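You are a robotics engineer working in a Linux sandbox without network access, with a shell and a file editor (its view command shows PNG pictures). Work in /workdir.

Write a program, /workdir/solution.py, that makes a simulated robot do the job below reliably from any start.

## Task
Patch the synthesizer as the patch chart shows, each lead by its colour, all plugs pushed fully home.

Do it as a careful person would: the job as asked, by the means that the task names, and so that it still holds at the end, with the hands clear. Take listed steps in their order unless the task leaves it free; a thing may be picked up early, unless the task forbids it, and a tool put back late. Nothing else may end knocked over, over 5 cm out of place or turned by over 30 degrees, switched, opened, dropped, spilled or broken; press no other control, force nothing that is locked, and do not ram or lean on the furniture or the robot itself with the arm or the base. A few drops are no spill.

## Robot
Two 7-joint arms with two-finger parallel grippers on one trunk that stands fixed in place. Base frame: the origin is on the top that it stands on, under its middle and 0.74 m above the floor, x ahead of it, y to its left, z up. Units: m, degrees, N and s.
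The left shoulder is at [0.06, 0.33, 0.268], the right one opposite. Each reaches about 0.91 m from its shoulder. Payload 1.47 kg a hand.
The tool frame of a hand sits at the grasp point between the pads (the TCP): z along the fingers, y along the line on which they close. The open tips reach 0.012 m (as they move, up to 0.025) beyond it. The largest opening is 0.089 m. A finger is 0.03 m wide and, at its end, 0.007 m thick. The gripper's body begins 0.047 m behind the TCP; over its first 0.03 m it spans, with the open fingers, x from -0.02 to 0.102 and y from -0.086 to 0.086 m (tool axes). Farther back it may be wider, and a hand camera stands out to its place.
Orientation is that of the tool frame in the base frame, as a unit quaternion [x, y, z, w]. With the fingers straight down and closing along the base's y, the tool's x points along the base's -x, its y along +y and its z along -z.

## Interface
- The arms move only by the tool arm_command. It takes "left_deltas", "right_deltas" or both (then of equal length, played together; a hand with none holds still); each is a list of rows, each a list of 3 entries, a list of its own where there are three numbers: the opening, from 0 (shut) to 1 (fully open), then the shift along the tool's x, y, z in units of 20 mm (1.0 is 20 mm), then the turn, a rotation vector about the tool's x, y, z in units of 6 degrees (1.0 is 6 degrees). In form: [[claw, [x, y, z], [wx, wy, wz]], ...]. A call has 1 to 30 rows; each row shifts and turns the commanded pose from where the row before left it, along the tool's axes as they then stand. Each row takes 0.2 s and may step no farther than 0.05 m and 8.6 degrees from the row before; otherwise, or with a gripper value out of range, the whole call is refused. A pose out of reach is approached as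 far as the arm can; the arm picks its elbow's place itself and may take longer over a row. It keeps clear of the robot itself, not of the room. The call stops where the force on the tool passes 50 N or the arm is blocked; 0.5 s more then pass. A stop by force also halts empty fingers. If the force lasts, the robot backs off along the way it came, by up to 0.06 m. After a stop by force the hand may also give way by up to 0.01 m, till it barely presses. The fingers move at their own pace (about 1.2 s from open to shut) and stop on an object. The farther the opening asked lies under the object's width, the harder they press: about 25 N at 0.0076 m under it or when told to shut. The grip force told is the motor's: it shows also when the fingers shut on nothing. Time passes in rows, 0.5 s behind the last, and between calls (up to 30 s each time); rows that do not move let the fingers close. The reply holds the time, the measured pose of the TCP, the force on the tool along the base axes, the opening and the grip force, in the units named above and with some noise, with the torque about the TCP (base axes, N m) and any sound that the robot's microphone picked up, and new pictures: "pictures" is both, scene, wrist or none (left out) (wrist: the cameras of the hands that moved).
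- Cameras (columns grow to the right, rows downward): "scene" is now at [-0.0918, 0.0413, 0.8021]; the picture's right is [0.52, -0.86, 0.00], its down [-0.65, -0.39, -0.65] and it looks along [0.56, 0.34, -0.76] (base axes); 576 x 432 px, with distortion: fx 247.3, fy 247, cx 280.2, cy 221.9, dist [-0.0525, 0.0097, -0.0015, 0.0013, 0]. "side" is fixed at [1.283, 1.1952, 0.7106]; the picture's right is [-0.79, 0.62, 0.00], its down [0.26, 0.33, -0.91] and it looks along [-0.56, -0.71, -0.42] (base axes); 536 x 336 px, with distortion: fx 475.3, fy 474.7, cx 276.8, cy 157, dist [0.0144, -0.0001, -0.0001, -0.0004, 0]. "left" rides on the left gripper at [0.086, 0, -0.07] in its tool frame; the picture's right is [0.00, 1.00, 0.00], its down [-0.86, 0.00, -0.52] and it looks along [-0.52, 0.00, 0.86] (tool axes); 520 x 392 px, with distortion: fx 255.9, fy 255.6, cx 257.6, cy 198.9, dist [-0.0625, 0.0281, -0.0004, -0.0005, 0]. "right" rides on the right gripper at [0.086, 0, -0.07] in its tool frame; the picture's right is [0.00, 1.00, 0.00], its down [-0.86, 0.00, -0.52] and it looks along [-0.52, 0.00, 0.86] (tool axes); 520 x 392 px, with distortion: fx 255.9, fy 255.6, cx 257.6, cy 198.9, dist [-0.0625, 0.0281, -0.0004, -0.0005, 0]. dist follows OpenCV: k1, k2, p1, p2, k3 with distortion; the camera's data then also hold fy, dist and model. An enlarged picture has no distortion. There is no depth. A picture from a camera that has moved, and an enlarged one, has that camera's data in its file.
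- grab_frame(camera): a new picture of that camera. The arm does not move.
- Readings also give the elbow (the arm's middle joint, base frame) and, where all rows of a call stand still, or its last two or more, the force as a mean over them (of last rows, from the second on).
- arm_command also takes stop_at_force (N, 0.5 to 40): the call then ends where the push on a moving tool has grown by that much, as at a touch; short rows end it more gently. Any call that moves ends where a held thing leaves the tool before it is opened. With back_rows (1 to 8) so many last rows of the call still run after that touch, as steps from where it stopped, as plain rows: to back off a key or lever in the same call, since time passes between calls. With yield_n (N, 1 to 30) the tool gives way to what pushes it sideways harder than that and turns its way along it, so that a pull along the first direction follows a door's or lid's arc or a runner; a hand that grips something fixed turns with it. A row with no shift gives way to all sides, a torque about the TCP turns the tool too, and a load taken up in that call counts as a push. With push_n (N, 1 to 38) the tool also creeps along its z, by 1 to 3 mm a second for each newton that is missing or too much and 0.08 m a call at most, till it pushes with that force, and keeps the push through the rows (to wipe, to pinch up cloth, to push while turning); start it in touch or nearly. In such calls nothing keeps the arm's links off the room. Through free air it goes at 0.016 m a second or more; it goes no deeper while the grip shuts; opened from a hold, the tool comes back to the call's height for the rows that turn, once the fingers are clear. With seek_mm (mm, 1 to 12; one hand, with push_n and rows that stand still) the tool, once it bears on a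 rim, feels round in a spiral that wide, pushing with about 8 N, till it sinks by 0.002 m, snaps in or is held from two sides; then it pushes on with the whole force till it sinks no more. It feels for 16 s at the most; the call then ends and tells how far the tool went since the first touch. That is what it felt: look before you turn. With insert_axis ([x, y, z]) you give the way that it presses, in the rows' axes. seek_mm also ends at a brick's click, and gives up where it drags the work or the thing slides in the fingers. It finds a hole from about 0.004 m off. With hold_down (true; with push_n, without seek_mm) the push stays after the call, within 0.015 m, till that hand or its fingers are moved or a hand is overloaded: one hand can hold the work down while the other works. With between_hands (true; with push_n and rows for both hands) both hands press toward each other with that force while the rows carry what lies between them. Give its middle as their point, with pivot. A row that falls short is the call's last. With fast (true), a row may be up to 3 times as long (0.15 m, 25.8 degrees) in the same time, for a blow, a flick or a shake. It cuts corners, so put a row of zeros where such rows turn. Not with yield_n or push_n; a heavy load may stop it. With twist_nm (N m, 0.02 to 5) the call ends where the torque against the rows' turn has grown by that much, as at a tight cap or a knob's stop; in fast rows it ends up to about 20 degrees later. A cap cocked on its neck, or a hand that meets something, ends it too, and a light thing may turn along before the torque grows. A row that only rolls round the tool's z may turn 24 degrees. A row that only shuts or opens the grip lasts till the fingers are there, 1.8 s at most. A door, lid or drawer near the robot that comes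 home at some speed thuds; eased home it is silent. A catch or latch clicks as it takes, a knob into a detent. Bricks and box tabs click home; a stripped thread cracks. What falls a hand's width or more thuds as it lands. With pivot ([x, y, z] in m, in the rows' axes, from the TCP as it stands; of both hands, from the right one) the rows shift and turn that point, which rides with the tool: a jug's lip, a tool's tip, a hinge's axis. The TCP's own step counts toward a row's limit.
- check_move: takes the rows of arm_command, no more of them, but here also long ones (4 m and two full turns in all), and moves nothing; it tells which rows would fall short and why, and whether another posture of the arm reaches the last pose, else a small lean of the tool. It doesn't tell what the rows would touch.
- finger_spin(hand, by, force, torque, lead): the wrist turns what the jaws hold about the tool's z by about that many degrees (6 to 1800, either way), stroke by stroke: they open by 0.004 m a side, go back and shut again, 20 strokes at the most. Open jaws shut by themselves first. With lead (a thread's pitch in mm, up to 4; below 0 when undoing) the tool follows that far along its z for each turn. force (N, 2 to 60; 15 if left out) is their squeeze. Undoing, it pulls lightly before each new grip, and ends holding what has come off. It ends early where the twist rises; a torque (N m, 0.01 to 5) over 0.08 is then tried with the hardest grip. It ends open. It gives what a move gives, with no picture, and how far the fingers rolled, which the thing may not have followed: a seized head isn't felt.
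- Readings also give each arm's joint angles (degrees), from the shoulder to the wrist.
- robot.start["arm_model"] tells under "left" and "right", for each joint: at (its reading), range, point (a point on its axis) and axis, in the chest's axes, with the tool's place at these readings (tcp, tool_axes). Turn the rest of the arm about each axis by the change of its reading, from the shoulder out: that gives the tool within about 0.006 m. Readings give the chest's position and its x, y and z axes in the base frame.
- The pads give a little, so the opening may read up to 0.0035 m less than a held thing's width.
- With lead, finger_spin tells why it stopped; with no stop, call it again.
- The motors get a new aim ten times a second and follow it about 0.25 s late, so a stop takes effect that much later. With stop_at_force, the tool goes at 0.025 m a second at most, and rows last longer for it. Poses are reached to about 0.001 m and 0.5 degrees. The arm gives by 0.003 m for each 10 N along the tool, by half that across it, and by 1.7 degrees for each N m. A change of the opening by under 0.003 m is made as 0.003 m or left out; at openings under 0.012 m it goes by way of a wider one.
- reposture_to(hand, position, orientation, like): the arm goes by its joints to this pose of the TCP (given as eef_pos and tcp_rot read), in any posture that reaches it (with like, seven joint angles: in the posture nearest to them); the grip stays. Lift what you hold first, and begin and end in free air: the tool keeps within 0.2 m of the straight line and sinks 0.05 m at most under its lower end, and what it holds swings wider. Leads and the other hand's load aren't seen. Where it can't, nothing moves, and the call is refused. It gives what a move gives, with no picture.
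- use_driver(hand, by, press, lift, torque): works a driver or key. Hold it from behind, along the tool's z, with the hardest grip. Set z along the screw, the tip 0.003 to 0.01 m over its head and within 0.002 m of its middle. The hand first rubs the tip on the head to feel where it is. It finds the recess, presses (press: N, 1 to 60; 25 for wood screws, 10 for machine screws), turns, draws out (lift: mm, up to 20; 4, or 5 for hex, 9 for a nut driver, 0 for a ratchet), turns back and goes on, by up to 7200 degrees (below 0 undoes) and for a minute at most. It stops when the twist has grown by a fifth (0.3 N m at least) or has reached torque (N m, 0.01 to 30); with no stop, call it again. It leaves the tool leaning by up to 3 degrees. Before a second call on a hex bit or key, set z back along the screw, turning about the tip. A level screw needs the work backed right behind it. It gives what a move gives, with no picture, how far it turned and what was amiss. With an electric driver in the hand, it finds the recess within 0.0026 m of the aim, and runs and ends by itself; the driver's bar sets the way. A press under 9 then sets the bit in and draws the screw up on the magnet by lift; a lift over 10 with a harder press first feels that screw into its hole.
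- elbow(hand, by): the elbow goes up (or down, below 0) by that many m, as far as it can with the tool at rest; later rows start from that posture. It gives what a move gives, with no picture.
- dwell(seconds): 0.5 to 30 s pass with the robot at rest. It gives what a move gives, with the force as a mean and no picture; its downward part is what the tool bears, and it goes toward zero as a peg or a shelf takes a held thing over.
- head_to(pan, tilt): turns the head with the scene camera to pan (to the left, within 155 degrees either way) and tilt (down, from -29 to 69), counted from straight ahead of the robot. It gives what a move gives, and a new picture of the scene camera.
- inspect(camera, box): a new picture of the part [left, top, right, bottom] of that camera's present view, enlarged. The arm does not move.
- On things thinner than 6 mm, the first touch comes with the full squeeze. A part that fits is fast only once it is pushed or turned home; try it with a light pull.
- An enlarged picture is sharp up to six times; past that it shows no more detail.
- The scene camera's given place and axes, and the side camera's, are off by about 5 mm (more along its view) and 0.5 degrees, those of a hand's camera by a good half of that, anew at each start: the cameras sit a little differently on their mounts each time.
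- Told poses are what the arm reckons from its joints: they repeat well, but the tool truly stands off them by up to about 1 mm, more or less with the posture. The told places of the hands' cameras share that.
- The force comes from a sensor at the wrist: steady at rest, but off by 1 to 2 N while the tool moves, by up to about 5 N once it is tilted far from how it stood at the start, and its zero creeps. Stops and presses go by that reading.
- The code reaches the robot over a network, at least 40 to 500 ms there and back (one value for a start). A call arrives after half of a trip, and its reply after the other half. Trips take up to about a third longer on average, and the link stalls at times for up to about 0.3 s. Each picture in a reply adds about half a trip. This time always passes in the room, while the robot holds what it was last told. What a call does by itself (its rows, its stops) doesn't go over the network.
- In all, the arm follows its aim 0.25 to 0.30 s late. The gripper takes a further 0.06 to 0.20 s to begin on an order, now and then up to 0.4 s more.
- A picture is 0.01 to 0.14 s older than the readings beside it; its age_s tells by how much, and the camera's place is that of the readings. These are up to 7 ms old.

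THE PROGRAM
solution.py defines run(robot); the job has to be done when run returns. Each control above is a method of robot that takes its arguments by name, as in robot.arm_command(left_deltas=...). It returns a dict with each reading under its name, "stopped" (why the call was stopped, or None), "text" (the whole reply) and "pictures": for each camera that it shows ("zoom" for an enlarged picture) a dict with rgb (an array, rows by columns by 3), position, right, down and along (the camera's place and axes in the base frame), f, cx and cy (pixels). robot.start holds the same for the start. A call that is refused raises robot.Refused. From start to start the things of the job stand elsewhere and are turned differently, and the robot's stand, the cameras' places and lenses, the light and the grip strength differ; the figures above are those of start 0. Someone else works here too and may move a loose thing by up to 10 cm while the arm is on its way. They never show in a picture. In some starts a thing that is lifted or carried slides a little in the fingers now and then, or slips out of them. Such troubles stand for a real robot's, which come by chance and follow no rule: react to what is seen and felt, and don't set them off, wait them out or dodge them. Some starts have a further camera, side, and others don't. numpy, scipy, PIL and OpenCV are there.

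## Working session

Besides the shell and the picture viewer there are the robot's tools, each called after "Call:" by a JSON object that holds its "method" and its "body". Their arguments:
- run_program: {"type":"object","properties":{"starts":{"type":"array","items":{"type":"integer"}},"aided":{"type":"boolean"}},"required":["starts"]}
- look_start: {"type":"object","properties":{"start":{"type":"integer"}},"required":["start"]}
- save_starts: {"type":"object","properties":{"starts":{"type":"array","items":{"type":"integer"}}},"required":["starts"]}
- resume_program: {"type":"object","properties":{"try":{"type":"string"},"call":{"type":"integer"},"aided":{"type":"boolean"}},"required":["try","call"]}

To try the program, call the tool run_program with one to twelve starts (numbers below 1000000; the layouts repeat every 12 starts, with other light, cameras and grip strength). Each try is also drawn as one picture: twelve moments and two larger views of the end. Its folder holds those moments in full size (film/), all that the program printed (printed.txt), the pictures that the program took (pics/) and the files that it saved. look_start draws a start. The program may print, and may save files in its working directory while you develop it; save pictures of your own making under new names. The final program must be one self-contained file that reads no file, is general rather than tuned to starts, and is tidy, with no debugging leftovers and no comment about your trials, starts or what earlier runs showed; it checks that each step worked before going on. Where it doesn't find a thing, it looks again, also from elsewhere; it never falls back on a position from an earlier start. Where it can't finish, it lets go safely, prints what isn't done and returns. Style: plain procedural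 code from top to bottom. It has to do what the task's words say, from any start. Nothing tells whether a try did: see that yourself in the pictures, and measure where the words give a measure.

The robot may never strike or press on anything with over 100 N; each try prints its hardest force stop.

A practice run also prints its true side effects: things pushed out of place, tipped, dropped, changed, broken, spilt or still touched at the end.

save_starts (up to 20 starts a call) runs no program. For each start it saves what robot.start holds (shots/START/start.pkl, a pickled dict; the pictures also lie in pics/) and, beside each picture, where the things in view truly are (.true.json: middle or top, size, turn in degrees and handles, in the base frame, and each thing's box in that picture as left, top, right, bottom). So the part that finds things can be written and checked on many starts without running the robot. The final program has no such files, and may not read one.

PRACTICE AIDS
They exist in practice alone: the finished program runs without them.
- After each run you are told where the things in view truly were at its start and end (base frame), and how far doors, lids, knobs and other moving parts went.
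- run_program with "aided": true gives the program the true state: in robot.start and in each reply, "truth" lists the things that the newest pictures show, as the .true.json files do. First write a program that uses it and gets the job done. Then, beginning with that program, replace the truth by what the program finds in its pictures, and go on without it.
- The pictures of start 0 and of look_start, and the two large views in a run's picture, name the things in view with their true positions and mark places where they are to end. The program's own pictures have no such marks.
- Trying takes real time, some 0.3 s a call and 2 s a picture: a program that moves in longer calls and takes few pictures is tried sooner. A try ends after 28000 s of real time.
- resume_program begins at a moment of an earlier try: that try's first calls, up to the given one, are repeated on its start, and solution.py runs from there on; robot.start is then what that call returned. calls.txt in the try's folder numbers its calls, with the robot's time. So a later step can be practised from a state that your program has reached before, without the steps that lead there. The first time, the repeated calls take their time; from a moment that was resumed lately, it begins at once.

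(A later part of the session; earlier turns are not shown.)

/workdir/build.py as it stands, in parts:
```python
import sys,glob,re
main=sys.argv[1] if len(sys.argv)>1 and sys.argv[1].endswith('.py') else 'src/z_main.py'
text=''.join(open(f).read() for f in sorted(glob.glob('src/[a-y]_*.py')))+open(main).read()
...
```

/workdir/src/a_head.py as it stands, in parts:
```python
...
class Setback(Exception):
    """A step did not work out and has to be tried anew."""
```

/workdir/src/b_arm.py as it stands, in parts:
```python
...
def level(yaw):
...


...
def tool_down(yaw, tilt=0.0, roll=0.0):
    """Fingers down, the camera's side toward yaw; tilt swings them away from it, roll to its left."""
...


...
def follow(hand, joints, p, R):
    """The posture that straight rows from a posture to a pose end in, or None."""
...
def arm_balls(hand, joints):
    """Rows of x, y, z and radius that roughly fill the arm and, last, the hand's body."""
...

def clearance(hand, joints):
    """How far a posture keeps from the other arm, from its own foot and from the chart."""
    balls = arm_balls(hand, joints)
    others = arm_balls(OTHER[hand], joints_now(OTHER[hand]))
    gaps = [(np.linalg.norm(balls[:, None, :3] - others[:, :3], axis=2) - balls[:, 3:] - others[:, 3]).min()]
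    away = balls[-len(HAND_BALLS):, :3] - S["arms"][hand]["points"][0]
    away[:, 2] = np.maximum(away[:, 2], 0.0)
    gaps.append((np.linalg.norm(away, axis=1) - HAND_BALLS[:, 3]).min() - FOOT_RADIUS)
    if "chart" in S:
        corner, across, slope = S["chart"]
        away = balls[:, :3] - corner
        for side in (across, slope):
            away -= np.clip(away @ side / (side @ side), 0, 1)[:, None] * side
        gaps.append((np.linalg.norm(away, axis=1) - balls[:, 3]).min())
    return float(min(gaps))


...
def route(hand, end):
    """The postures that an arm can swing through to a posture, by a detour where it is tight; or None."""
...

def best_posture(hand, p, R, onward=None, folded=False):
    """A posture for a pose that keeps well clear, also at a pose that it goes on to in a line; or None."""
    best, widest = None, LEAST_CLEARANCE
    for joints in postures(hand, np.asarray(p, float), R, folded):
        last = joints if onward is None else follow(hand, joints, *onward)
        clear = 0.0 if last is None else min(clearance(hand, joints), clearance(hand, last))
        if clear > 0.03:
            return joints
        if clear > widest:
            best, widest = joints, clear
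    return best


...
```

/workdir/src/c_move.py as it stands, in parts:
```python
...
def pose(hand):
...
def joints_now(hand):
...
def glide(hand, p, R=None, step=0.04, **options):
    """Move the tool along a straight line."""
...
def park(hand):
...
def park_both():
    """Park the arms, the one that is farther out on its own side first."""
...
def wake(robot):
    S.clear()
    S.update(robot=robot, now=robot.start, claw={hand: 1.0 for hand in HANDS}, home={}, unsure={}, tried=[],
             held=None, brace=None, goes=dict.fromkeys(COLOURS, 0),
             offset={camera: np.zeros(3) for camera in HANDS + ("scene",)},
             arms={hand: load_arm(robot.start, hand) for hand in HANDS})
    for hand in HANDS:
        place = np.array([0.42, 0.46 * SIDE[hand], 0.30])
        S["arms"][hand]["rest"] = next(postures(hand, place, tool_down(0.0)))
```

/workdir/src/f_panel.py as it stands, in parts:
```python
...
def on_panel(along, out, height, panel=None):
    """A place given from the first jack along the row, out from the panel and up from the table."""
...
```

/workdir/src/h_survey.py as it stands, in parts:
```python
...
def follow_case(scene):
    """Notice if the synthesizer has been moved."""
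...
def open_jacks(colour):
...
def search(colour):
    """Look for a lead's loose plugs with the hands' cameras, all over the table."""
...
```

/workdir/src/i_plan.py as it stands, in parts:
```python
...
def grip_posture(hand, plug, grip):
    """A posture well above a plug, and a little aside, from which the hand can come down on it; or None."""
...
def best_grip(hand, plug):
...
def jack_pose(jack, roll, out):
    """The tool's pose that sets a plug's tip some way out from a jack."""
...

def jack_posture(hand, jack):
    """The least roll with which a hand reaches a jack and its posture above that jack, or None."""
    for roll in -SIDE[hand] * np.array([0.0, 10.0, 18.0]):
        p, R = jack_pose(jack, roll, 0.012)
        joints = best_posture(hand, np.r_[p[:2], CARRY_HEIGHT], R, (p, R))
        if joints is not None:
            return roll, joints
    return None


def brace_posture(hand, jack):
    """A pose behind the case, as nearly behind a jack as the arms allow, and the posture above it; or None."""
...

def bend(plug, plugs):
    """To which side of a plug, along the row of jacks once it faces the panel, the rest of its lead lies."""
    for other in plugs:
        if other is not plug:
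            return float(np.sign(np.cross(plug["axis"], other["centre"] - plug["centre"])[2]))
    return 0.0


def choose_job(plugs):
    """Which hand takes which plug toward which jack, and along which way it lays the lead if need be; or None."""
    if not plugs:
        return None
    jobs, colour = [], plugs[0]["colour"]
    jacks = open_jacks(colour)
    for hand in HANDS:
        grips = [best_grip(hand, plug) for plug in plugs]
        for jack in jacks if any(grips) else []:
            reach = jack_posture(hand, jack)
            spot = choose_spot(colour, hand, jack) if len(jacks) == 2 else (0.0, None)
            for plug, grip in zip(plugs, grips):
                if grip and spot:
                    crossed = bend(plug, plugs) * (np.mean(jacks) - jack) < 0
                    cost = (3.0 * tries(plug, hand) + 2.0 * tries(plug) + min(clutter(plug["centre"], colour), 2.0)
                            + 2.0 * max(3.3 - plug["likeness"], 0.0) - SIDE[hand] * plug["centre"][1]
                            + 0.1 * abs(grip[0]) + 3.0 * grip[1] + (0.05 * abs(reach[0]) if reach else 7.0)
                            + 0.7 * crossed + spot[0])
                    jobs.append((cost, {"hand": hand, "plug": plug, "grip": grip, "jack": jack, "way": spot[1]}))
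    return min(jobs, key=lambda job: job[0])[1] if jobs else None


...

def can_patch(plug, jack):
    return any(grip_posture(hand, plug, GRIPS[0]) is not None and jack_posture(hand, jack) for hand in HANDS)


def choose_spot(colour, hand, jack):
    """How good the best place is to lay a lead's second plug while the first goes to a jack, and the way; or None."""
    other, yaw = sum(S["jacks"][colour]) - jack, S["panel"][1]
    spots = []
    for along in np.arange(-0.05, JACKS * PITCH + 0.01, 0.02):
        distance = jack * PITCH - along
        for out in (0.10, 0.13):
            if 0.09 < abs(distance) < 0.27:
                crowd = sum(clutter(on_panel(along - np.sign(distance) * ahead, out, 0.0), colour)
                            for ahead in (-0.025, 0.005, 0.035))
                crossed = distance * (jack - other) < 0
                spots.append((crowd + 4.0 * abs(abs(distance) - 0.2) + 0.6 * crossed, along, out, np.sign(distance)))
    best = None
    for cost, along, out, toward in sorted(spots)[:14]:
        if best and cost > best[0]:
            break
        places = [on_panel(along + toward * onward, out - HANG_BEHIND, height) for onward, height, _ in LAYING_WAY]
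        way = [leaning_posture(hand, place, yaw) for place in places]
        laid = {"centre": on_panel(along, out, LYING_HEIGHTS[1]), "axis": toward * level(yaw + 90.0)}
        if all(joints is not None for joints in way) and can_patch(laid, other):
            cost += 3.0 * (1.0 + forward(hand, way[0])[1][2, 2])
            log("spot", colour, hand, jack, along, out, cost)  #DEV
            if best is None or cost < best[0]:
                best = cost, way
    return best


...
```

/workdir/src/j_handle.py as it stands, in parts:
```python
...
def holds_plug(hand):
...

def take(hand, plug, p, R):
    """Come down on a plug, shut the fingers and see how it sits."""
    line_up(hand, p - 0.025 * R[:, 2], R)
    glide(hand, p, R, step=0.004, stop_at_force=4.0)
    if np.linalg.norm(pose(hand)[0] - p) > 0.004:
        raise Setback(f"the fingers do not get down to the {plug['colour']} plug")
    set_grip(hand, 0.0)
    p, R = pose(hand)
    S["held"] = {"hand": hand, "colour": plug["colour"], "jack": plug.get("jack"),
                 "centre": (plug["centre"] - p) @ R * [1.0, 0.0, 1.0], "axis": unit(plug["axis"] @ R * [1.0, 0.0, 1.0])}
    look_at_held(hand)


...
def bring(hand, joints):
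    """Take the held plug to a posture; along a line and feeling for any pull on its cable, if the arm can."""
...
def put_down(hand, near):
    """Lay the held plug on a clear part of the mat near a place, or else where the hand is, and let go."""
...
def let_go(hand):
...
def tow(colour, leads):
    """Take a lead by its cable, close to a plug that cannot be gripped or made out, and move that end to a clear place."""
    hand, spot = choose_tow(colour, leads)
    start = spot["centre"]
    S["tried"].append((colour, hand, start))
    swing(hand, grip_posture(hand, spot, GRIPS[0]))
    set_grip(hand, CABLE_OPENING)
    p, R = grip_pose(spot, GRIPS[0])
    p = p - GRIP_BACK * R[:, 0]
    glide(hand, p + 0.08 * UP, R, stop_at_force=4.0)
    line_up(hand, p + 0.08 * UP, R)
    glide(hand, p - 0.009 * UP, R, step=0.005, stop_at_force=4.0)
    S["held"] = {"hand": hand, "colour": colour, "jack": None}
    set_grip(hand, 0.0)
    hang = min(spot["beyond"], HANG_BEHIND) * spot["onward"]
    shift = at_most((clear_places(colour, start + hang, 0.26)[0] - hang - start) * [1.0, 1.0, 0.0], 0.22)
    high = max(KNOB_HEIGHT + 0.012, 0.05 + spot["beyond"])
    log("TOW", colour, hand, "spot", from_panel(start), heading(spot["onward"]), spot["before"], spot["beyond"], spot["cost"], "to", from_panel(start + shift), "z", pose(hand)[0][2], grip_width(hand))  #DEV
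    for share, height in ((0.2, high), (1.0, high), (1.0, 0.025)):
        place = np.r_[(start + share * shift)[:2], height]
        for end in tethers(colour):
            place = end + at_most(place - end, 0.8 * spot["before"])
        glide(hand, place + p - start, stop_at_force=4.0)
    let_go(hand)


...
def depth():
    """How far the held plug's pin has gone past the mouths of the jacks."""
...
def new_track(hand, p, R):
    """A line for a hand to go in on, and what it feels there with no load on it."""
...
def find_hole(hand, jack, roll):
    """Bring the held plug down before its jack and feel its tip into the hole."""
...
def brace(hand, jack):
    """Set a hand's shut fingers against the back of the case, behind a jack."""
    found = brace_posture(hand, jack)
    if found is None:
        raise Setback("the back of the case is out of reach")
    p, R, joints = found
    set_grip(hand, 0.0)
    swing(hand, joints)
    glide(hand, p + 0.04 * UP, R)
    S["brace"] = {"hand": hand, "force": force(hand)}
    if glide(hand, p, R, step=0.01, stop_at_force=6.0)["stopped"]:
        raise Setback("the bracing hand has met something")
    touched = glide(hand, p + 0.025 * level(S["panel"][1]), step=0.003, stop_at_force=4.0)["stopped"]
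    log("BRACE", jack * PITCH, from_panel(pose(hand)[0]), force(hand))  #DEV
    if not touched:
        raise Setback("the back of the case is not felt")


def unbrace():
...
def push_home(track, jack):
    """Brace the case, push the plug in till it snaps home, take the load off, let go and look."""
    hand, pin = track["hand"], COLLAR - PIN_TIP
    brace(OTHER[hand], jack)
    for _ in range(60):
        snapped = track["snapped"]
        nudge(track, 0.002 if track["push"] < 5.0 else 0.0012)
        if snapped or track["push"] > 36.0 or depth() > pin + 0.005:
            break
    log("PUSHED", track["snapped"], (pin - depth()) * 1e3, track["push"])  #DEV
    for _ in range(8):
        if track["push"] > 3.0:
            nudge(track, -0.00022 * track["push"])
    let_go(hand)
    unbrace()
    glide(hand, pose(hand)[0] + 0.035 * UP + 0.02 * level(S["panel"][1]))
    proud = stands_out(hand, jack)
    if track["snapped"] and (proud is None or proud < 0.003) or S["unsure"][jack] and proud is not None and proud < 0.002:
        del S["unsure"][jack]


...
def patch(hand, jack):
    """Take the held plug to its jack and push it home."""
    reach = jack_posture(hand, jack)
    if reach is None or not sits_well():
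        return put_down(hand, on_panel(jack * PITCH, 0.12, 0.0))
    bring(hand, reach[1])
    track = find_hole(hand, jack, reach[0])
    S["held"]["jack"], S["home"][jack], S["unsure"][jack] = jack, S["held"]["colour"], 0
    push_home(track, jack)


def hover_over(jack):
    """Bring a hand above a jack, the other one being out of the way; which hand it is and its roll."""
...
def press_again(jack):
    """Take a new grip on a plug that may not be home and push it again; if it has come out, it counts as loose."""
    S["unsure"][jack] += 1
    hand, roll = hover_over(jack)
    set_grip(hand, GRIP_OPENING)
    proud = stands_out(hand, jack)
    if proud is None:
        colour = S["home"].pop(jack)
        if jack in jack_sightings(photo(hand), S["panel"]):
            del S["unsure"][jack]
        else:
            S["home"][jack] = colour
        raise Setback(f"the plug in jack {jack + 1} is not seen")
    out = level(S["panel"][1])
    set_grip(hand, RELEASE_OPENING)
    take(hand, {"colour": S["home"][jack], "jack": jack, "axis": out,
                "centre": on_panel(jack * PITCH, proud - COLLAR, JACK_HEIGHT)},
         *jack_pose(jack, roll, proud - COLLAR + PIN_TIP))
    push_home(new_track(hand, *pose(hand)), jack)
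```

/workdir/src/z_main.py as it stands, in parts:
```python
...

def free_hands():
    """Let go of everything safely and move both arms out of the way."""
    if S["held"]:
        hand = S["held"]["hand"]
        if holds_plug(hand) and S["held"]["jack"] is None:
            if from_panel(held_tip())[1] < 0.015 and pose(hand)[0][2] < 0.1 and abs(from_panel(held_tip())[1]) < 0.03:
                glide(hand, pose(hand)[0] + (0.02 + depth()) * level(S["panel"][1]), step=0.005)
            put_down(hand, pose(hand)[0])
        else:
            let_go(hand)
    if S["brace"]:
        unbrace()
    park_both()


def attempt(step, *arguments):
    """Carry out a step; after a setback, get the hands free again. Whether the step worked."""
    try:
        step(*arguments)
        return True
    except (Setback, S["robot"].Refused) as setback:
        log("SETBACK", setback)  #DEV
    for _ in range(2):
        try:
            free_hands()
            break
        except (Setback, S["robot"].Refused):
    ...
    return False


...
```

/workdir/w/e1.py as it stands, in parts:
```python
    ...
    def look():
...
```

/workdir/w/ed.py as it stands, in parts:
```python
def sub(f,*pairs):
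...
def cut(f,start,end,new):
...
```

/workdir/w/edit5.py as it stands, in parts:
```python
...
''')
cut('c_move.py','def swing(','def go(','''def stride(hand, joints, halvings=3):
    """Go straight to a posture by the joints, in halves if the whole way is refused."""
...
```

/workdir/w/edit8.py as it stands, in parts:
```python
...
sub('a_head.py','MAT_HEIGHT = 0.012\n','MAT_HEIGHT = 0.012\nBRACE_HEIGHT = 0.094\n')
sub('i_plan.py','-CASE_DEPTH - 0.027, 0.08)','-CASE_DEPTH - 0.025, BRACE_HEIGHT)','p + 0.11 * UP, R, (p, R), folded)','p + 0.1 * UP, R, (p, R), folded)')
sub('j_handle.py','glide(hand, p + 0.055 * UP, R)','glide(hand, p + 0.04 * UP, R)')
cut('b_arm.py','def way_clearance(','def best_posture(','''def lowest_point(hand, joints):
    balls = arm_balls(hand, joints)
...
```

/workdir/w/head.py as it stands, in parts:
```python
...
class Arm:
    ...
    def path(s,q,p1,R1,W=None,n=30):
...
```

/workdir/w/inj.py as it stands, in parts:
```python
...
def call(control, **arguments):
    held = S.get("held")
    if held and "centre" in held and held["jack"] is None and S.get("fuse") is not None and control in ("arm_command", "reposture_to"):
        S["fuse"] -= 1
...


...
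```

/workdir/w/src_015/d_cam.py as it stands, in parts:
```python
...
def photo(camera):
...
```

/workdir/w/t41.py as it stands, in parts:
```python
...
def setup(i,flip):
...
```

```bash
cd /workdir; cat > w/t51.py <<'E'
import re,glob,sys
for f in sorted(glob.glob('runs/02[1-7]_start*/log.txt')):
    L=open(f).read().split('\n'); hole=None; ref=0
    for i,l in enumerate(L):
        if ' HOLE ' in l:
            hole=l.split()[2:5]; ref=0
            for k in range(i-1,i-5,-1):
                m=re.search(r'arm (\w) \[([^]]*)\] \[([^]]*)\]',L[k])
                if m: hp=m.groups(); break
        if 'REFUSED' in l: ref+=1
        if ' BRACE ' in l or 'finds no way' in l:
            m=re.search(r'arm (\w) \[([^]]*)\] \[([^]]*)\]',L[i-1])
            j=[int(v) for v in m.group(3).split(',')] if m else None
            y=float(hp[1].split(',')[1])*(1 if hp[0]=='L' else -1)
            if j is None or j[5]<0 or ref or y<-0.09: print(f[5:-8],l.split()[0],hole,'x,y',hp[1].split(',')[0],round(y,3),'brace',m and m.group(2),j,'FOLD' if j and j[5]<0 else '','refused',ref)
E
python3 w/t51.py | cut -c1-190
```

```text
021_start109 293.3 ['3', 'left', '-0.0'] x,y 0.4912 -0.111 brace 0.3268, -0.143, 0.0939 [70, -27, -54, 165, 29, 24, -102]  refused 0
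021_start109 494.9 ['9', 'right', '0.0'] x,y 0.4763 -0.092 brace 0.3076, 0.0986, 0.0936 [92, -42, -84, 168, -47, 11, -33]  refused 0
021_start109 1077.0 ['2', 'left', '-0.0'] x,y 0.4922 -0.145 brace 0.329, -0.1784, 0.0936 [66, -33, -62, 166, 12, 28, -97]  refused 0
021_start115 311.1 ['3', 'left', '-0.0'] x,y 0.4863 -0.132 brace 0.3204, -0.1517, 0.0941 [69, -33, -57, 170, 17, 20, -91]  refused 0
021_start115 398.9 ['4', 'left', '-0.0'] x,y 0.4889 -0.099 brace 0.3203, -0.1183, 0.0929 [75, -25, -50, 167, 39, 18, -101]  refused 0
021_start115 990.1 ['10', 'left', '-0.0'] x,y 0.4863 0.105 brace 0.3194, 0.0559, 0.0943 [148, -28, -104, 151, -15, -1, -38] FOLD refused 0
021_start115 1100.5 ['2', 'left', '-0.0'] x,y 0.4839 -0.167 brace 0.3201, -0.1868, 0.094 [68, -49, -76, 170, -27, 28, -67]  refused 0
021_start117 128.8 ['7', 'left', '-0.0'] x,y 0.5008 0.134 brace 0.3319, 0.0589, 0.0943 [151, -27, -106, 149, -7, -1, -42] FOLD refused 0
021_start117 1109.4 ['8', 'right', '0.0'] x,y 0.5011 -0.167 brace 0.3367, 0.194, 0.0946 [66, -36, -66, 166, 4, 28, -92]  refused 0
021_start119 426.8 ['3', 'left', '-0.0'] x,y 0.4886 -0.129 brace 0.3236, -0.1467, 0.0938 [71, -32, -57, 169, 21, 20, -94]  refused 0
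021_start119 568.0 ['4', 'left', '-0.0'] x,y 0.4894 -0.095 brace 0.3236, -0.1125, 0.0935 [76, -23, -49, 165, 44, 18, -103]  refused 0
021_start119 1384.4 ['10', 'left', '-0.0'] x,y 0.4894 0.109 brace 0.3236, 0.0606, 0.0939 [150, -27, -105, 150, -7, -1, -44] FOLD refused 0
021_start119 1524.8 ['2', 'left', '-0.0'] x,y 0.4889 -0.163 brace 0.3229, -0.1808, 0.0939 [64, -38, -64, 170, 1, 24, -86]  refused 0
021_start128 690.2 ['6', 'left', '-0.0'] x,y 0.4717 0.11 brace 0.305, 0.0596, 0.093 [149, -27, -105, 151, -21, -2, -31] FOLD refused 0
021_start128 880.9 ['8', 'right', '0.0'] x,y 0.4728 -0.178 brace 0.3047, 0.1989, 0.0937 [127, 46, -120, 166, 77, 79, -139]  refused 0
021_start132 1050.4 ['8', 'right', '0.0'] x,y 0.4929 -0.147 brace 0.3256, 0.1626, 0.0945 [68, -34, -60, 169, 12, 22, -89]  refused 0
023_start109 165.8 ['3', 'left', '-0.0'] x,y 0.4916 -0.111 brace 0.3271, -0.1434, 0.0936 [70, -26, -54, 165, 29, 25, -103]  refused 0
023_start115 375.5 ['4', 'left', '-0.0'] x,y 0.4873 -0.098 brace 0.3203, -0.1179, 0.0942 [75, -26, -50, 166, 39, 18, -101]  refused 0
023_start115 519.8 ['3', 'left', '-0.0'] x,y 0.4828 -0.133 brace 0.3191, -0.1522, 0.0937 [31, -19, -11, 166, 58, 34, -119]  refused 0
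026_start115 173.7 ['3', 'left', '-0.0'] x,y 0.4874 -0.133 brace 0.3206, -0.152, 0.0941 [69, -32, -57, 169, 17, 21, -91]  refused 0
026_start115 1068.8 ['11', 'left', '-0.0'] x,y 0.487 0.139 brace 0.3196, 0.0606, 0.0936 [150, -27, -104, 150, -8, -1, -42] FOLD refused 0
026_start115 1586.1 ['2', 'left', '-0.0'] x,y 0.486 -0.167 brace 0.32, -0.1854, 0.0932 [58, -34, -55, 170, 16, 26, -96]  refused 0
026_start117 136.7 ['7', 'left', '-0.0'] x,y 0.5007 0.133 brace 0.3319, 0.0596, 0.0947 [151, -26, -106, 149, -7, -1, -42] FOLD refused 0
026_start117 1125.1 ['8', 'right', '0.0'] x,y 0.5028 -0.168 brace 0.3366, 0.1948, 0.094 [65, -36, -66, 166, 4, 28, -92]  refused 0
026_start132 1393.1 ['8', 'right', '0.0'] x,y 0.4923 -0.147 brace 0.3254, 0.1635, 0.0945 [67, -34, -59, 170, 12, 21, -89]  refused 0
027_start10878 882.4 ['8', 'right', '0.0'] x,y 0.4791 -0.163 brace 0.3119, 0.1802, 0.0939 [34, -25, -22, 169, 48, 34, -116]  refused 0
027_start12091 317.0 ['3', 'left', '-0.0'] x,y 0.4891 -0.133 brace 0.321, -0.1529, 0.0939 [69, -33, -58, 170, 16, 20, -91]  refused 0
027_start12091 408.5 ['4', 'left', '-0.0'] x,y 0.488 -0.099 brace 0.3211, -0.1196, 0.094 [75, -26, -51, 166, 38, 18, -100]  refused 0
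027_start12091 1016.0 ['10', 'left', '-0.0'] x,y 0.486 0.104 brace 0.3218, 0.0558, 0.0935 [148, -28, -105, 150, -15, -1, -38] FOLD refused 0
027_start12091 1132.2 ['2', 'left', '-0.0'] x,y 0.4871 -0.167 brace 0.3204, -0.186, 0.0941 [68, -49, -77, 169, -27, 28, -67]  refused 0
027_start13304 1279.5 ['8', 'right', '0.0'] x,y 0.469 -0.177 brace 0.305, 0.1976, 0.0949 [64, -62, -82, 170, -46, 39, -56]  refused 0
027_start14517 201.3 ['7', 'left', '-0.0'] x,y 0.5033 0.132 brace 0.3321, 0.0606, 0.0943 [152, -26, -106, 149, -8, -2, -41] FOLD refused 0
027_start14517 946.2 ['8', 'right', '0.0'] x,y 0.503 -0.168 brace 0.3371, 0.1931, 0.0937 [66, -36, -66, 166, 4, 28, -91]  refused 0
027_start15730 116.2 ['5', 'left', '-0.0'] x,y 0.501 -0.122 brace 0.335, -0.1374, 0.0939 [74, -27, -56, 166, 30, 19, -98]  refused 0
027_start15730 330.2 ['3', 'left', '-0.0'] x,y 0.4982 -0.19 brace 0.3331, -0.2053, 0.0945 [57, -35, -59, 169, 11, 28, -96]  refused 0
027_start15730 423.5 ['4', 'left', '-0.0'] x,y 0.4997 -0.155 brace 0.3338, -0.172, 0.0934 [67, -34, -62, 168, 11, 22, -90]  refused 0
027_start15730 1148.3 ['2', 'left', '-10.0'] x,y 0.4978 -0.22 brace 0.3315, -0.2381, 0.0942 [58, -50, -77, 167, -25, 35, -76]  refused 0
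027_start16943 370.1 ['3', 'left', '-0.0'] x,y 0.4933 -0.129 brace 0.324, -0.1503, 0.0936 [70, -32, -57, 169, 20, 20, -93]  refused 0
027_start16943 478.5 ['4', 'left', '-0.0'] x,y 0.4911 -0.095 brace 0.3238, -0.1159, 0.094 [75, -24, -50, 165, 41, 19, -103]  refused 0
027_start16943 1336.8 ['10', 'left', '-0.0'] x,y 0.4929 0.099 brace 0.3154, 0.0457, 0.0943 [151, -21, -111, 152, -40, -8, -6] FOLD refused 0
027_start16943 1459.8 ['2', 'left', '-0.0'] x,y 0.4514 -0.17 brace None None  refused 4
027_start3600 971.8 ['8', 'right', '0.0'] x,y 0.4928 -0.147 brace 0.3263, 0.1621, 0.0942 [68, -34, -60, 169, 12, 21, -89]  refused 0
027_start3600 1070.9 ['1', 'right', '0.0'] x,y 0.4984 0.09 brace 0.33, -0.0458, 0.094 [145, -29, -106, 150, -25, -1, -30] FOLD refused 0
027_start4813 404.3 ['3', 'left', '-0.0'] x,y 0.4931 -0.111 brace 0.3272, -0.1441, 0.0933 [70, -27, -55, 165, 29, 25, -103]  refused 0
027_start4813 681.5 ['9', 'right', '0.0'] x,y 0.4758 -0.092 brace 0.3074, 0.0997, 0.0938 [92, -43, -84, 169, -48, 11, -32]  refused 0
027_start4813 1491.0 ['2', 'left', '-0.0'] x,y 0.4945 -0.145 brace 0.3291, -0.1776, 0.0948 [66, -33, -61, 166, 12, 28, -96]  refused 0
027_start6026 385.2 ['3', 'left', '-0.0'] x,y 0.4917 -0.142 brace 0.322, -0.1571, 0.0936 [68, -34, -58, 170, 14, 20, -89]  refused 0
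027_start6026 519.1 ['4', 'left', '-0.0'] x,y 0.4965 -0.107 brace 0.3228, -0.1238, 0.0939 [128, 58, -107, 161, 93, 86, -128]  refused 0
027_start6026 1264.4 ['10', 'left', '-0.0'] x,y 0.4968 0.096 brace 0.3273, 0.0499, 0.0936 [147, -28, -105, 150, -22, -1, -32] FOLD refused 0
027_start6026 1397.4 ['2', 'left', '-0.0'] x,y 0.4923 -0.176 brace 0.3204, -0.1906, 0.0942 [66, -50, -78, 170, -30, 29, -65]  refused 0
027_start7239 110.6 ['7', 'left', '-0.0'] x,y 0.501 0.118 brace 0.3278, 0.0495, 0.0934 [148, -27, -107, 150, -25, -2, -27] FOLD refused 0
027_start7239 710.1 ['8', 'right', '0.0'] x,y 0.4998 -0.154 brace 0.3347, 0.1833, 0.0942 [66, -33, -63, 166, 11, 28, -96]  refused 0
027_start8452 117.9 ['5', 'left', '-0.0'] x,y 0.4889 -0.125 brace 0.324, -0.1519, 0.0941 [69, -30, -56, 168, 22, 23, -97]  refused 0
027_start8452 336.9 ['3', 'left', '-0.0'] x,y 0.4928 -0.193 brace 0.3265, -0.2197, 0.0941 [60, -44, -72, 168, -14, 33, -83]  refused 0
027_start8452 438.3 ['4', 'left', '-0.0'] x,y 0.4925 -0.159 brace 0.3249, -0.1848, 0.0936 [65, -37, -65, 169, 2, 27, -89]  refused 0
027_start8452 979.1 ['6', 'left', '-0.0'] x,y 0.4887 -0.091 brace 0.3222, -0.1177, 0.0936 [73, -23, -49, 165, 42, 21, -106]  refused 0
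027_start8452 1186.2 ['2', 'left', '-10.0'] x,y 0.4944 -0.223 brace 0.3272, -0.2531, 0.0939 [57, -51, -78, 165, -24, 40, -81]  refused 0
027_start9665 923.8 ['8', 'right', '0.0'] x,y 0.477 -0.153 brace None None  refused 4
027_start9665 1036.6 ['8', 'right', '0.0'] x,y 0.4753 -0.154 brace None None  refused 4
027_start9665 1216.4 ['8', 'left', '-0.0'] x,y 0.4759 0.154 brace 0.3089, 0.0774, 0.0937 [157, -25, -105, 150, 3, -4, -48] FOLD refused 0
```

```bash
cd /workdir; python3 - <<'E'
import sys; sys.path.insert(0,'w')
from ed import sub,cut
sub('b_arm.py',
'''def clearance(hand, joints):
    """How far a posture keeps from the other arm, from its own foot and from the chart."""
    balls = arm_balls(hand, joints)
    others = arm_balls(OTHER[hand], joints_now(OTHER[hand]))
''','''def clearance(hand, joints, beside=None):
    """How far a posture keeps from its own foot, the chart and the other arm, as that is now or in a posture beside it."""
    balls = arm_balls(hand, joints)
    others = arm_balls(OTHER[hand], joints_now(OTHER[hand]) if beside is None else beside)
''',
'def best_posture(hand, p, R, onward=None, folded=False):','def best_posture(hand, p, R, onward=None, folded=False, beside=None):',
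'min(clearance(hand, joints), clearance(hand, last))','min(clearance(hand, joints, beside), clearance(hand, last, beside))')
cut('i_plan.py','def jack_posture(hand, jack):','def bend(plug, plugs):',
'''def brace_postures(hand, jack, beside=None):
    """Poses behind the case, the most nearly behind a jack first, each with the posture above it."""
    R = tool_down(S["panel"][1] - 90.0 * SIDE[hand], -35.0)
    for folded in (False, True):
        for aside in (0.0, 0.03, -0.03, 0.06, -0.06, 0.1, 0.14):
            along = np.clip(jack * PITCH + aside * SIDE[hand], 0.0, (JACKS - 1) * PITCH)
            p = on_panel(along + 0.02 * SIDE[hand], -CASE_DEPTH - 0.025, BRACE_HEIGHT)
            if not folded or SIDE[hand] * p[1] < 0.1:
                joints = best_posture(hand, p + 0.1 * UP, R, (p, R), folded, beside)
                if joints is not None:
                    yield p, R, joints


def jack_posture(hand, jack):
    """The least roll with which a hand reaches a jack while the other one braces, and its posture above it; or None."""
    for roll in -SIDE[hand] * np.array([0.0, 10.0, 18.0]):
        p, R = jack_pose(jack, roll, 0.012)
        joints = best_posture(hand, np.r_[p[:2], CARRY_HEIGHT], R, (p, R))
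        if joints is not None:
            entered = follow(hand, joints, *jack_pose(jack, roll, -0.007))
            if entered is not None and next(brace_postures(OTHER[hand], jack, entered), None):
                return roll, joints
    return None


''')
sub('i_plan.py',
'''    jacks = open_jacks(colour)
    for hand in HANDS:
        grips = [best_grip(hand, plug) for plug in plugs]
        for jack in jacks if any(grips) else []:
            reach = jack_posture(hand, jack)
            spot = choose_spot(colour, hand, jack) if len(jacks) == 2 else (0.0, None)
''','''    jacks = open_jacks(colour)
    reaches = {(hand, jack): jack_posture(hand, jack) for hand in HANDS for jack in jacks}
    for hand in HANDS:
        grips = [best_grip(hand, plug) for plug in plugs]
        for jack in jacks if any(grips) else []:
            reach = reaches[hand, jack]
            spot = choose_spot(colour, hand, jack, reaches) if len(jacks) == 2 else (0.0, None)
''',
'''                            + 0.7 * crossed + spot[0])''','''                            + 2.5 * S["missed"].count((hand, jack)) + 0.7 * crossed + spot[0])''',
'''def can_patch(plug, jack):
    return any(grip_posture(hand, plug, GRIPS[0]) is not None and jack_posture(hand, jack) for hand in HANDS)


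def choose_spot(colour, hand, jack):''','''def choose_spot(colour, hand, jack, reaches):''',
'''        if all(joints is not None for joints in way) and can_patch(laid, other):
''','''        usable = any(reaches[user, other] and grip_posture(user, laid, GRIPS[0]) is not None for user in HANDS)
        if usable and all(joints is not None for joints in way):
''')
sub('c_move.py','home={}, unsure={}, tried=[],\n             held=None,','home={}, unsure={}, tried=[],\n             missed=[], held=None,')
sub('j_handle.py',
'''S["held"] = {"hand": hand, "colour": plug["colour"], "jack": plug.get("jack"),''','''S["held"] = {"hand": hand, "colour": plug["colour"], "loose": loose,''',
'def take(hand, plug, p, R):','def take(hand, plug, p, R, loose=True):',
'S["held"] = {"hand": hand, "colour": colour, "jack": None}','S["held"] = {"hand": hand, "loose": False}',
'''    found = brace_posture(hand, jack)
    if found is None:
        raise Setback("the back of the case is out of reach")
    p, R, joints = found
''','''    p, R, joints = next((found for found in brace_postures(hand, jack) if route(hand, found[2])), (None,) * 3)
    if joints is None:
        raise Setback("the back of the case is out of reach")
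''',
'''    """Brace the case, push the plug in till it snaps home, take the load off, let go and look."""
    hand, pin = track["hand"], COLLAR - PIN_TIP
    brace(OTHER[hand], jack)
''','''    """Push the plug into the braced case till it snaps home, take the load off, let go and look."""
    hand, pin = track["hand"], COLLAR - PIN_TIP
''',
'''    bring(hand, reach[1])
    track = find_hole(hand, jack, reach[0])
    S["held"]["jack"], S["home"][jack], S["unsure"][jack] = jack, S["held"]["colour"], 0
''','''    bring(hand, reach[1])
    S["missed"].append((hand, jack))
    track = find_hole(hand, jack, reach[0])
    brace(OTHER[hand], jack)
    S["missed"].pop()
    S["held"]["loose"], S["home"][jack], S["unsure"][jack] = False, S["held"]["colour"], 0
''',
'''    S["unsure"][jack] += 1
    hand, roll = hover_over(jack)
''','''    S["unsure"][jack] += 1
    park_both()
    follow_case(photo("scene"))
    hand, roll = hover_over(jack)
''',
'''    take(hand, {"colour": S["home"][jack], "jack": jack, "axis": out,
                "centre": on_panel(jack * PITCH, proud - COLLAR, JACK_HEIGHT)},
         *jack_pose(jack, roll, proud - COLLAR + PIN_TIP))
    push_home(new_track(hand, *pose(hand)), jack)
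''','''    plug = {"colour": S["home"][jack], "centre": on_panel(jack * PITCH, proud - COLLAR, JACK_HEIGHT), "axis": out}
    take(hand, plug, *jack_pose(jack, roll, proud - COLLAR + PIN_TIP), loose=False)
    track = new_track(hand, *pose(hand))
    brace(OTHER[hand], jack)
    push_home(track, jack)
''')
cut('z_main.py','def free_hands():','def attempt(',
'''def free_hands():
    """Let go of everything safely and move both arms out of the way; a loose plug is laid on the mat."""
    hand = S["held"] and S["held"]["hand"]
    if hand and not (S["held"]["loose"] and holds_plug(hand)):
        let_go(hand)
    if S["brace"]:
        unbrace()
    if S["held"]:
        park(OTHER[hand])
        if -0.014 < depth() < 0.03 and pose(hand)[0][2] < 0.1:
            glide(hand, pose(hand)[0] + (0.02 + depth()) * level(S["panel"][1]), step=0.005, stop_at_force=15.0)
        put_down(hand, pose(hand)[0])
    park_both()


''')
E
sed -i 's/held\["jack"\] is None/held["loose"]/' w/inj.py; python3 build.py; grep -n '"jack"' src/*.py w/inj.py; cat w/t43.py; cat w/dev.py
```

```text
1735 lines
src/i_plan.py:109:                    jobs.append((cost, {"hand": hand, "plug": plug, "grip": grip, "jack": jack, "way": spot[1]}))
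src/z_main.py:31:    log("JOB", colour, hand, job["jack"], job["grip"], plug["centre"], job["way"] and from_panel(forward(hand, job["way"][0])[0]))  #DEV
src/z_main.py:38:    patch(hand, job["jack"])
from t41 import *
def cable(a,b,n=400):
    return a+np.linspace(0,1,n)[:,None]*(b-a)
notes=[]
def lg(*a):
    if a[0]=='route' and (a[3]>0): notes.append('R%s%d/%.0f'%(a[1][0],a[3],a[2]*1e3))
g['log']=lg
def mv(h,j,tag=''):
    r=None if j is None else route(h,j)
    if r is None: notes.append('FAIL-'+tag); 
    if j is not None: S['now'][h+'_joint angles']=j
def gl(h,p,R,tag):
    j=follow(h,joints_now(h),p,R)
    if j is None: notes.append('nofollow-'+tag); return
    if clearance(h,j)<0.01: notes.append('tight-%s%.0f'%(tag,clearance(h,j)*1e3))
    S['now'][h+'_joint angles']=j
def job(j):
    h=j['hand']; o=OTHER[h]; mv(h,grip_posture(h,j['plug'],j['grip']),'grip'); p,R=grip_pose(j['plug'],j['grip']); gl(h,p,R,'down')
    gl(h,np.r_[p[:2],0.22 if j['way'] else 0.155],R,'up')
    if j['way']:
        end=forward(h,j['way'][0])[0]
        for q in [np.r_[p[:2],0.46]]+[np.array([end[0],p[1],0.48])]*int(from_panel(p)[1]<0.03): mv(h,leaning_posture(h,q,S['panel'][1]),'hang')
        mv(h,j['way'][0],'way0')
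        for w in j['way'][1:]: gl(h,*forward(h,w)[:2],'lay')
    reach=jack_posture(h,j['jack'])
    if reach is None: notes.append('NOJACK')
    else:
        st=follow(h,joints_now(h),*forward(h,reach[1])[:2])
        if st is not None and way_clearance(h,joints_now(h),st,0.0,0.0)>0.008: S['now'][h+'_joint angles']=st
        else: notes.append('nostraight')
        mv(h,reach[1],'jack'); gl(h,*jack_pose(j['jack'],reach[0],0.0),'in')
        g['log']=lambda *a:0; b=brace_posture(o,j['jack']); g['log']=lg
        if b is None: notes.append('NOBRACE')
        else:
            d=from_panel(b[0])[0]-0.02*SIDE[o]-j['jack']*PITCH
            if abs(d)>0.01 or b[2][5]<0: notes.append('b%+.0f%s'%(d*100,'F'*int(b[2][5]<0)))
            mv(o,b[2],'brace'); gl(o,b[0],b[1],'bdown'); gl(o,np.r_[b[0][:2],0.19],b[1],'bup')
        p,R=forward(h,joints_now(h))[:2]; gl(h,np.r_[p[:2],0.17],R,'rise')
    for k in sorted(HANDS,key=lambda k:-SIDE[k]*forward(k,joints_now(k))[0][1]): mv(k,S['arms'][k]['rest'],'park'+k[0])
def sim(i,flip):
    setup(i,flip)
    loose={c:[dict(colour=c,centre=p,axis=t,likeness=3.5) for k,p,t in all_plugs(i) if k==c] for c in COLOURS}
    S['clutter']={c:np.vstack([np.vstack([cable(p['centre'],p['centre']+0.17*p['axis'],170),cable(p['centre']-0.012*p['axis'],p['centre']+0.012*p['axis'],80)]) for p in loose[c]]) for c in COLOURS}
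    out=[]; t0=time.time()
    while loose:
        c=next_lead(loose); P=loose.pop(c); j=choose_job(P); notes.clear(); job(j)
        w=[forward(j['hand'],q) for q in j['way']]; a=from_panel(w[0][0]); tw=np.sign(from_panel(w[-1][0])[0]-a[0]); spot=(a[0]-tw*LAYING_WAY[0][0],a[1]+HANG_BEHIND)
        lean=np.degrees(np.arccos(-w[0][1][2,2]))
        txt='%s %s%s%s (%.2f %.2f%s) %s'%(c[:3],j['hand'][0],j['jack'],' g%d,%d'%j['grip'] if any(j['grip']) else '',*spot,' L%.0f'%lean if lean>2 else '',' '.join(notes))
        S['home'][j['jack']]=c
        j2=choose_job([dict(colour=c,centre=on_panel(*spot,0.019),axis=tw*level(S['panel'][1]+90),likeness=3.5)]); notes.clear(); job(j2)
        out.append(txt+' > %s%s%s %s'%(j2['hand'][0],j2['jack'],' g%d,%d'%j2['grip'] if any(j2['grip']) else '',' '.join(notes)))
        a,b=np.array(S['jacks'][c])*PITCH; far=0.04+(0.32-(b-a))/2
        S['clutter'][c]=np.vstack([cable(on_panel(a,0.052,0),on_panel(a,far,0),120),cable(on_panel(b,0.052,0),on_panel(b,far,0),120),cable(on_panel(a,far,0),on_panel(b,far,0),int(1000*(b-a)))])
        for k in S['jacks'][c]: S['home'][k]=c
    print(i,'F'*flip,S['panel'][0][:2].round(2),'|'.join(out).replace('  ',' '),round(time.time()-t0),flush=True)
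if __name__=='__main__':
    for i in map(int,sys.argv[2].split(',')): sim(i,bool(int(sys.argv[1])))
import sys,pickle,glob,json,numpy as np,cv2
from PIL import Image
np.set_printoptions(precision=4,suppress=True,linewidth=220)
def lib():
    g={}
    for f in sorted(glob.glob('/workdir/src/[a-y]_*.py')): exec(compile(open(f).read(),f,'exec'),g)
    return g
def start(g,i):
    st=pickle.load(open(f'/workdir/shots/{i%12}/start.pkl','rb'))
    g['S']['arms']={h:g['load_arm'](st,h) for h in g['HANDS']}; g['S']['now']=st
    return st
def load(path):
    path=path[:-4] if path.endswith('.png') else path
    p=json.load(open(path+'.json'))
    for k in ('position','right','down','along','dist'):
        if k in p: p[k]=np.array(p[k],float)
    p['rgb']=np.array(Image.open(path+'.png').convert('RGB'))
    return p
def sheet(ims,cols,out,scale=1.0):
    ims=[cv2.resize(np.ascontiguousarray(i),None,fx=scale,fy=scale,interpolation=cv2.INTER_AREA if scale<1 else cv2.INTER_CUBIC) for i in ims]
    ims=[np.dstack([i]*3) if i.ndim==2 else i for i in ims]
    h=max(i.shape[0] for i in ims); w=max(i.shape[1] for i in ims)
    ims=[np.pad(i,((0,h-i.shape[0]),(0,w-i.shape[1]),(0,0))) for i in ims]
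    while len(ims)%cols: ims.append(ims[0]*0)
    Image.fromarray(np.vstack([np.hstack(ims[i:i+cols]) for i in range(0,len(ims),cols)]).astype(np.uint8)).save(out)
def pics(run,i):
    return [f for f in sorted(glob.glob(f'/workdir/runs/{run:03d}_start{i}/pics/*.png')) if '/000_' not in f]
def truth0(i):
    out={}
    for f in glob.glob(f'/workdir/shots/{i%12}/pics/*.true.json'):
        d=json.load(open(f))
        for t in (d if isinstance(d,list) else d.get('things',d)):
            out[(t['name'],tuple(t.get('centre',[0,0,0])))]=t
    return list(out.values())
def plugs0(i):
    return [(t['name'].split()[0],np.array(t['centre'])) for t in truth0(i) if 'plug' in t['name']]
def panel0(i):
    G=sorted([p for c,p in plugs0(i) if c=='green']+[p for c,p in plugs0(i) if c=='blue'],key=lambda p:p[0])
    Y=sorted([p for c,p in plugs0(i) if c=='yellow'],key=lambda p:p[0])
    t=(G[2]+G[3]-Y[0]-Y[1]); t[2]=0; t/=np.linalg.norm(t); n=np.array([t[1],-t[0],0])
    yaw=np.degrees(np.arctan2(n[1],n[0]))+np.degrees(np.arctan2(-0.003,0.32))*0
    return G[0]*[1,1,0]-0.072*n-(0.134+5*0.034)*t,yaw
def tool_of(v):
    a=np.array([[0,1,0],[-0.8564,0,-0.5163],[-0.5163,0,0.8564]])
    R=np.array([v['right'],v['down'],v['along']]).T@a
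    return v['position']-R@[0.086,0,-0.07],R
def all_plugs(i):
    out=[]; P=plugs0(i); o,yaw=panel0(i); n=np.array([np.cos(np.radians(yaw)),np.sin(np.radians(yaw)),0])
    P=P+[('purple',p-0.075*n) for c,p in P if c=='yellow']
    for c in set(c for c,_ in P):
        a,b=sorted([p for k,p in P if k==c],key=lambda p:p[0]); w=(b-a)/np.linalg.norm(b-a); t=np.array([-w[1],w[0],0])
        out+=[(c,a+0.0115*t,t),(c,b+0.0115*t,t)]
    return out
def pics(run,i):
    import os
    fs=[f for f in glob.glob(f'/workdir/runs/{run:03d}_start{i}/pics/*.png') if '/000_' not in f]
    return sorted(fs,key=lambda f:int(os.path.basename(f).split('_')[0]))
```

```bash
cd /workdir; sed -i "s/b=brace_posture(o,j\['jack'\])/b=next((f for f in brace_postures(o,j['jack']) if route(o,f[2])),None)/" w/t43.py; cat w/t41.py | head -30; cd w; sed -i "s/^def sim(i,flip):\n    setup(i,flip)//" t43.py; python3 - <<'E'
s=open('t43.py').read()
s=s.replace("    setup(i,flip)\n","    setup(i,flip); S['missed']=[]; S['goes']=dict.fromkeys(COLOURS,0)\n    print(*[h[0]+''.join('x' if jack_posture(h,k) else '.' for k in range(12)) for h in HANDS])\n",1)
open('t43.py','w').write(s)
E
cd ..; (python3 w/t43.py 0 0,1,2,3,4,5,6,7,8,9,10,11 > w/o0.txt 2>&1 &); python3 w/t43.py 1 0,1,2,3,4,5,6,7,8,9,10,11 > w/o1.txt 2>&1; sleep 10; cat w/o0.txt w/o1.txt | sed -E 's/ R[lr][0-9]+\/[0-9]+//g; s/ \([-0-9. L]+\)//g'
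```

```text
import sys,time; sys.path.insert(0,'w')
from dev import *
g=lib(); g['log']=lambda *a: 0; globals().update(g)
def setup(i,flip):
    st=start(g,i); S.update(home={},tried=[],held=None); S['now']=dict(st)
    S['arms']['left']['flipped']=flip
    for h in HANDS: S['now'][h+'_joint angles']=S['arms'][h]['rest']=next(postures(h,np.array([0.42,0.46*SIDE[h],0.3]),tool_down(0)))
    S['jacks'],S['chart']=read_chart(load(pics(11,108+i)[11])); set_panel(panel0(i))
if __name__=='__main__':
  G=[(0,0,0,0),(0,0,10,0),(0,0,-10,0),(0,15,0,0),(0,27,0,0),(0,-15,0,0),(0,-27,0,0),(180,0,0,0),(180,15,0,0),(180,27,0,0),(180,-25,0,0),(180,-42,0,0),(0,0,0,1),(180,0,0,1)]
  print(G)
  for i in (0,1,2,10,11,4):
    for flip in (False,True):
        setup(i,flip)
        for c,p,t in all_plugs(i):
            if c!='orange': continue
            out=''
            for rev,tilt,roll,fold in G:
                R=tool_down(heading(t)+rev,tilt,roll); q=p-0.02*R[:,2]
                j=best_posture('left',q-0.1*R[:,2],R,(q,R),bool(fold))
                out+='  . ' if j is None else ' %3d'%follow('left',j,q,R)[3]
            print(i,int(flip),p[:2].round(2),'%.2f'%np.linalg.norm(p[:2]-[0.06,0.33]),out)
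lxxxxxxxxxxxx rxxxxxxxxxxxx
0  [ 0.45 -0.13] gre l5 b-3 > l7 b-3|blu l3 > l4|pur l9 b-6 > l11 b-10|ora l6 b-3 > l10 b-6|yel r8 > r1 b+3|red l2 > r0 b+6 9
lxxxxxxxxxxxx rxxxxxxxxxxxx
1  [ 0.46 -0.22] gre l5 > l7 |blu l3 > l4 |pur r9 > l11 b-3|ora l6 g13,0 > l10 b-3|yel r8 > r1 b+10|red l2 > r0 b+10 9
lxxxxxxxxxxxx rxxxxxxxxxxxx
2  [ 0.44 -0.24] gre l5 > l7|blu l3 > l4|pur r9 > l11 b-6|yel r8 > r1 b+6|ora l6 g7,0 > l10 b-3|red l2 > r0 b+10 8
lxxxxxxxxxxxx rxxxxxxxxxxxx
3  [ 0.44 -0.12] gre l5 b-3 > l7 b-6|blu l3 b-3 > l4 b-3|pur l9 b-10 > l11 b-10|yel r8 > r1 b+3|ora l6 b-6 > l10 b-10|red l2 > r0 b+3 9
l.xxxxxxxxxxx rxxxxxxxxxxxx
4  [ 0.45 -0.3 ] gre l5 > l7 |blu l3 > l4|pur r9 > l11 b-3|yel r8 b+3 > r1 b+10|ora l6 > l10|red l2 > r0 b+10 7
lxxxxxxxxxxxx rxxxxxxxxxxxx
5  [ 0.43 -0.12] gre l5 b-3 > l7 b-3|blu l3 > l4|pur l9 b-6 > l11 b-10|yel r8 > r1 b+3|ora l6 b-3 > l10 b-6|red l2 > r0 b+3 9
lxxxxxxxxxxxx rxxxxxxxxxxxx
6  [ 0.44 -0.11] gre l5 b-3 > l7 b-3|blu l3 > l4|pur l9 b-6 > l11 b-10|yel r8 > r1 b+3|ora l6 b-3 > l10 b-6|red l2 > r0 b+3 8
lxxxxxxxxxxxx rxxxxxxxxxxxx
7  [ 0.44 -0.23] gre l5 > l7|blu l3 > l4|pur r9 > l11 b-6|yel r8 > r1 b+6|ora l6 > l10 b-3|red l2 > r0 b+10 7
lxxxxxxxxxxxx rxxxxxxxxxxxx
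8  [ 0.43 -0.09] gre l5 b-3 > l7 b-3|blu l3 > l4|pur l9 b-6 > l11 b-10|ora l6 b-3 > l10 b-6|yel r8 > r1 b+3|red l2 > r0 b+3 10
lxxxxxxxxxxxx rxxxxxxxxxxxx
9  [ 0.45 -0.1 ] gre l5 b-3 > l7 b-6|blu l3 b-3 > l4 b-3|pur l9 b-10 > l11 b-10|ora l6 b-6 > l10 b-10|yel r8 > r1 b+3|red l2 > r0 b+3 9
l.xxxxxxxxxxx rxxxxxxxxxxxx
10  [ 0.45 -0.29] gre l5 > l7|blu l3 > l4|pur r9 > l11 b-3|ora l6 > l10 b-3|yel r8 b+3 > r1 b+10|red l2 > r0 b+10 8
lxxxxxxxxxxxx rxxxxxxxxxxxx
11  [ 0.45 -0.23] gre l5 > l7|blu l3 > l4|pur r9 > l11 b-6|yel r8 > r1 b+6|ora l6 > l10 b-3|red l2 > r0 b+10 7
lxxxxxxxxxxxx rxxxxxxx..xxx
0 F [ 0.45 -0.13] gre l5 b-3 > l7 b-3|blu l3 > l4|pur l9 b-6 > l11 b-10|ora l6 g7,0 b-3 > l10 b-6|yel l8 g-7,0 b-6 > r1 b+3|red l2 > r0 b+6 12
lxxxxxxxxxxxx rxxxxxxxxxx..
1 F [ 0.46 -0.22] gre l7 > l5 |blu l3 > l4 |pur r9 b-0F > l11 b-3|ora l6 g0,1 > l10 b-3|yel r8 > r1 b+10|red l2 tight-up6 > r0 b+10 11
lxxxxxxxxxxxx rxxxxxxxxxxxx
2 F [ 0.44 -0.24] gre l5 > l7|blu l3 > l4|pur r9 > l11 b-6|yel r8 > r1 b+6|ora l6 g0,1 > l10 b-3|red l2 > r0 b+10 9
lxxxxxxxxxxxx rxxxxxxxxxxxx
3 F [ 0.44 -0.12] gre l5 b-3 > l7 b-6|blu l3 b-3 > l4 b-3|pur l9 b-10 > l11 b-10|yel r8 b+10 > r1 b+3|ora l6 b-6 > l10 b-10|red l2 b-3 > r0 b+3 10
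l..xxxxxxxxxx rxxxxxxxxxxxx
4 F [ 0.45 -0.3 ] gre l5 > l7|blu r3 b+6 > l4 |pur r9 > l11 b-3|yel r8 b+3 > r1 b+10|ora l6 > l10|red l2 > r0 b+10 8
lxxxxxxxxxxxx rxxxxxxxxxxxx
5 F [ 0.43 -0.12] gre l5 b-3 > l7 b-3|blu l3 > l4|pur l9 b-6 > l11 b-10|yel r8 b+14 > r1 b+3|ora l6 b-3 > l10 b-6|red l2 > r0 b+3 11
lxxxxxxxxxxxx rxxxxxxxx.xxx
6 F [ 0.44 -0.11] gre l5 b-3 > l7 b-3|blu l3 > l4|pur l9 b-6 > l11 b-10|yel l8 g-7,0 b-6 > r1 b+3|ora l6 b-3 > l10 b-6|red l2 > r0 b+3 11
lxxxxxxxxxxxx rxxxxxxxxxxxx
7 F [ 0.44 -0.23] gre l5 > l7|blu l3 > l4|pur r9 b+0F > l11 b-6|yel r8 > r1 b+6|ora l6 > l10 b-3|red l2 > r0 b+10 9
lxxxxxxxxxxxx rxxxxxxx..xxx
8 F [ 0.43 -0.09] gre l5 b-3 > l7 b-3|blu l3 > l4|pur l9 b-6 > l11 b-10|ora l6 b-3 > l10 b-6|yel l8 b-6 > r1 b+3|red l2 > r0 b+3 11
lxxxxxxxxxxxx rxxxxxxxxxxxx
9 F [ 0.45 -0.1 ] gre l5 b-3 > l7 b-6|blu l3 b-3 > l4 b-3|pur l9 b-10 > l11 b-10|ora l6 b-6 > l10 b-10|yel r8 b+6 > r1 b+3|red l2 > r0 b+3 9
l.xxxxxxxxxxx rxxxxxxxxxxxx
10 F [ 0.45 -0.29] gre l5 > l7|blu l3 > l4|pur r9 > l11 b-3|ora l6 g7,0 b-3 > l10 b-3|yel r8 b+3 > r1 b+10|red l2 > r0 b+10 8
lxxxxxxxxxxxx rxxxxxxxxxxx.
11 F [ 0.45 -0.23] gre l5 > l7|blu l3 > l4|pur r9 b+0F > l11 b-6|yel r8 > r1 b+6|ora l6 g7,0 > l10 b-3|red l2 > r0 b+10 10
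```

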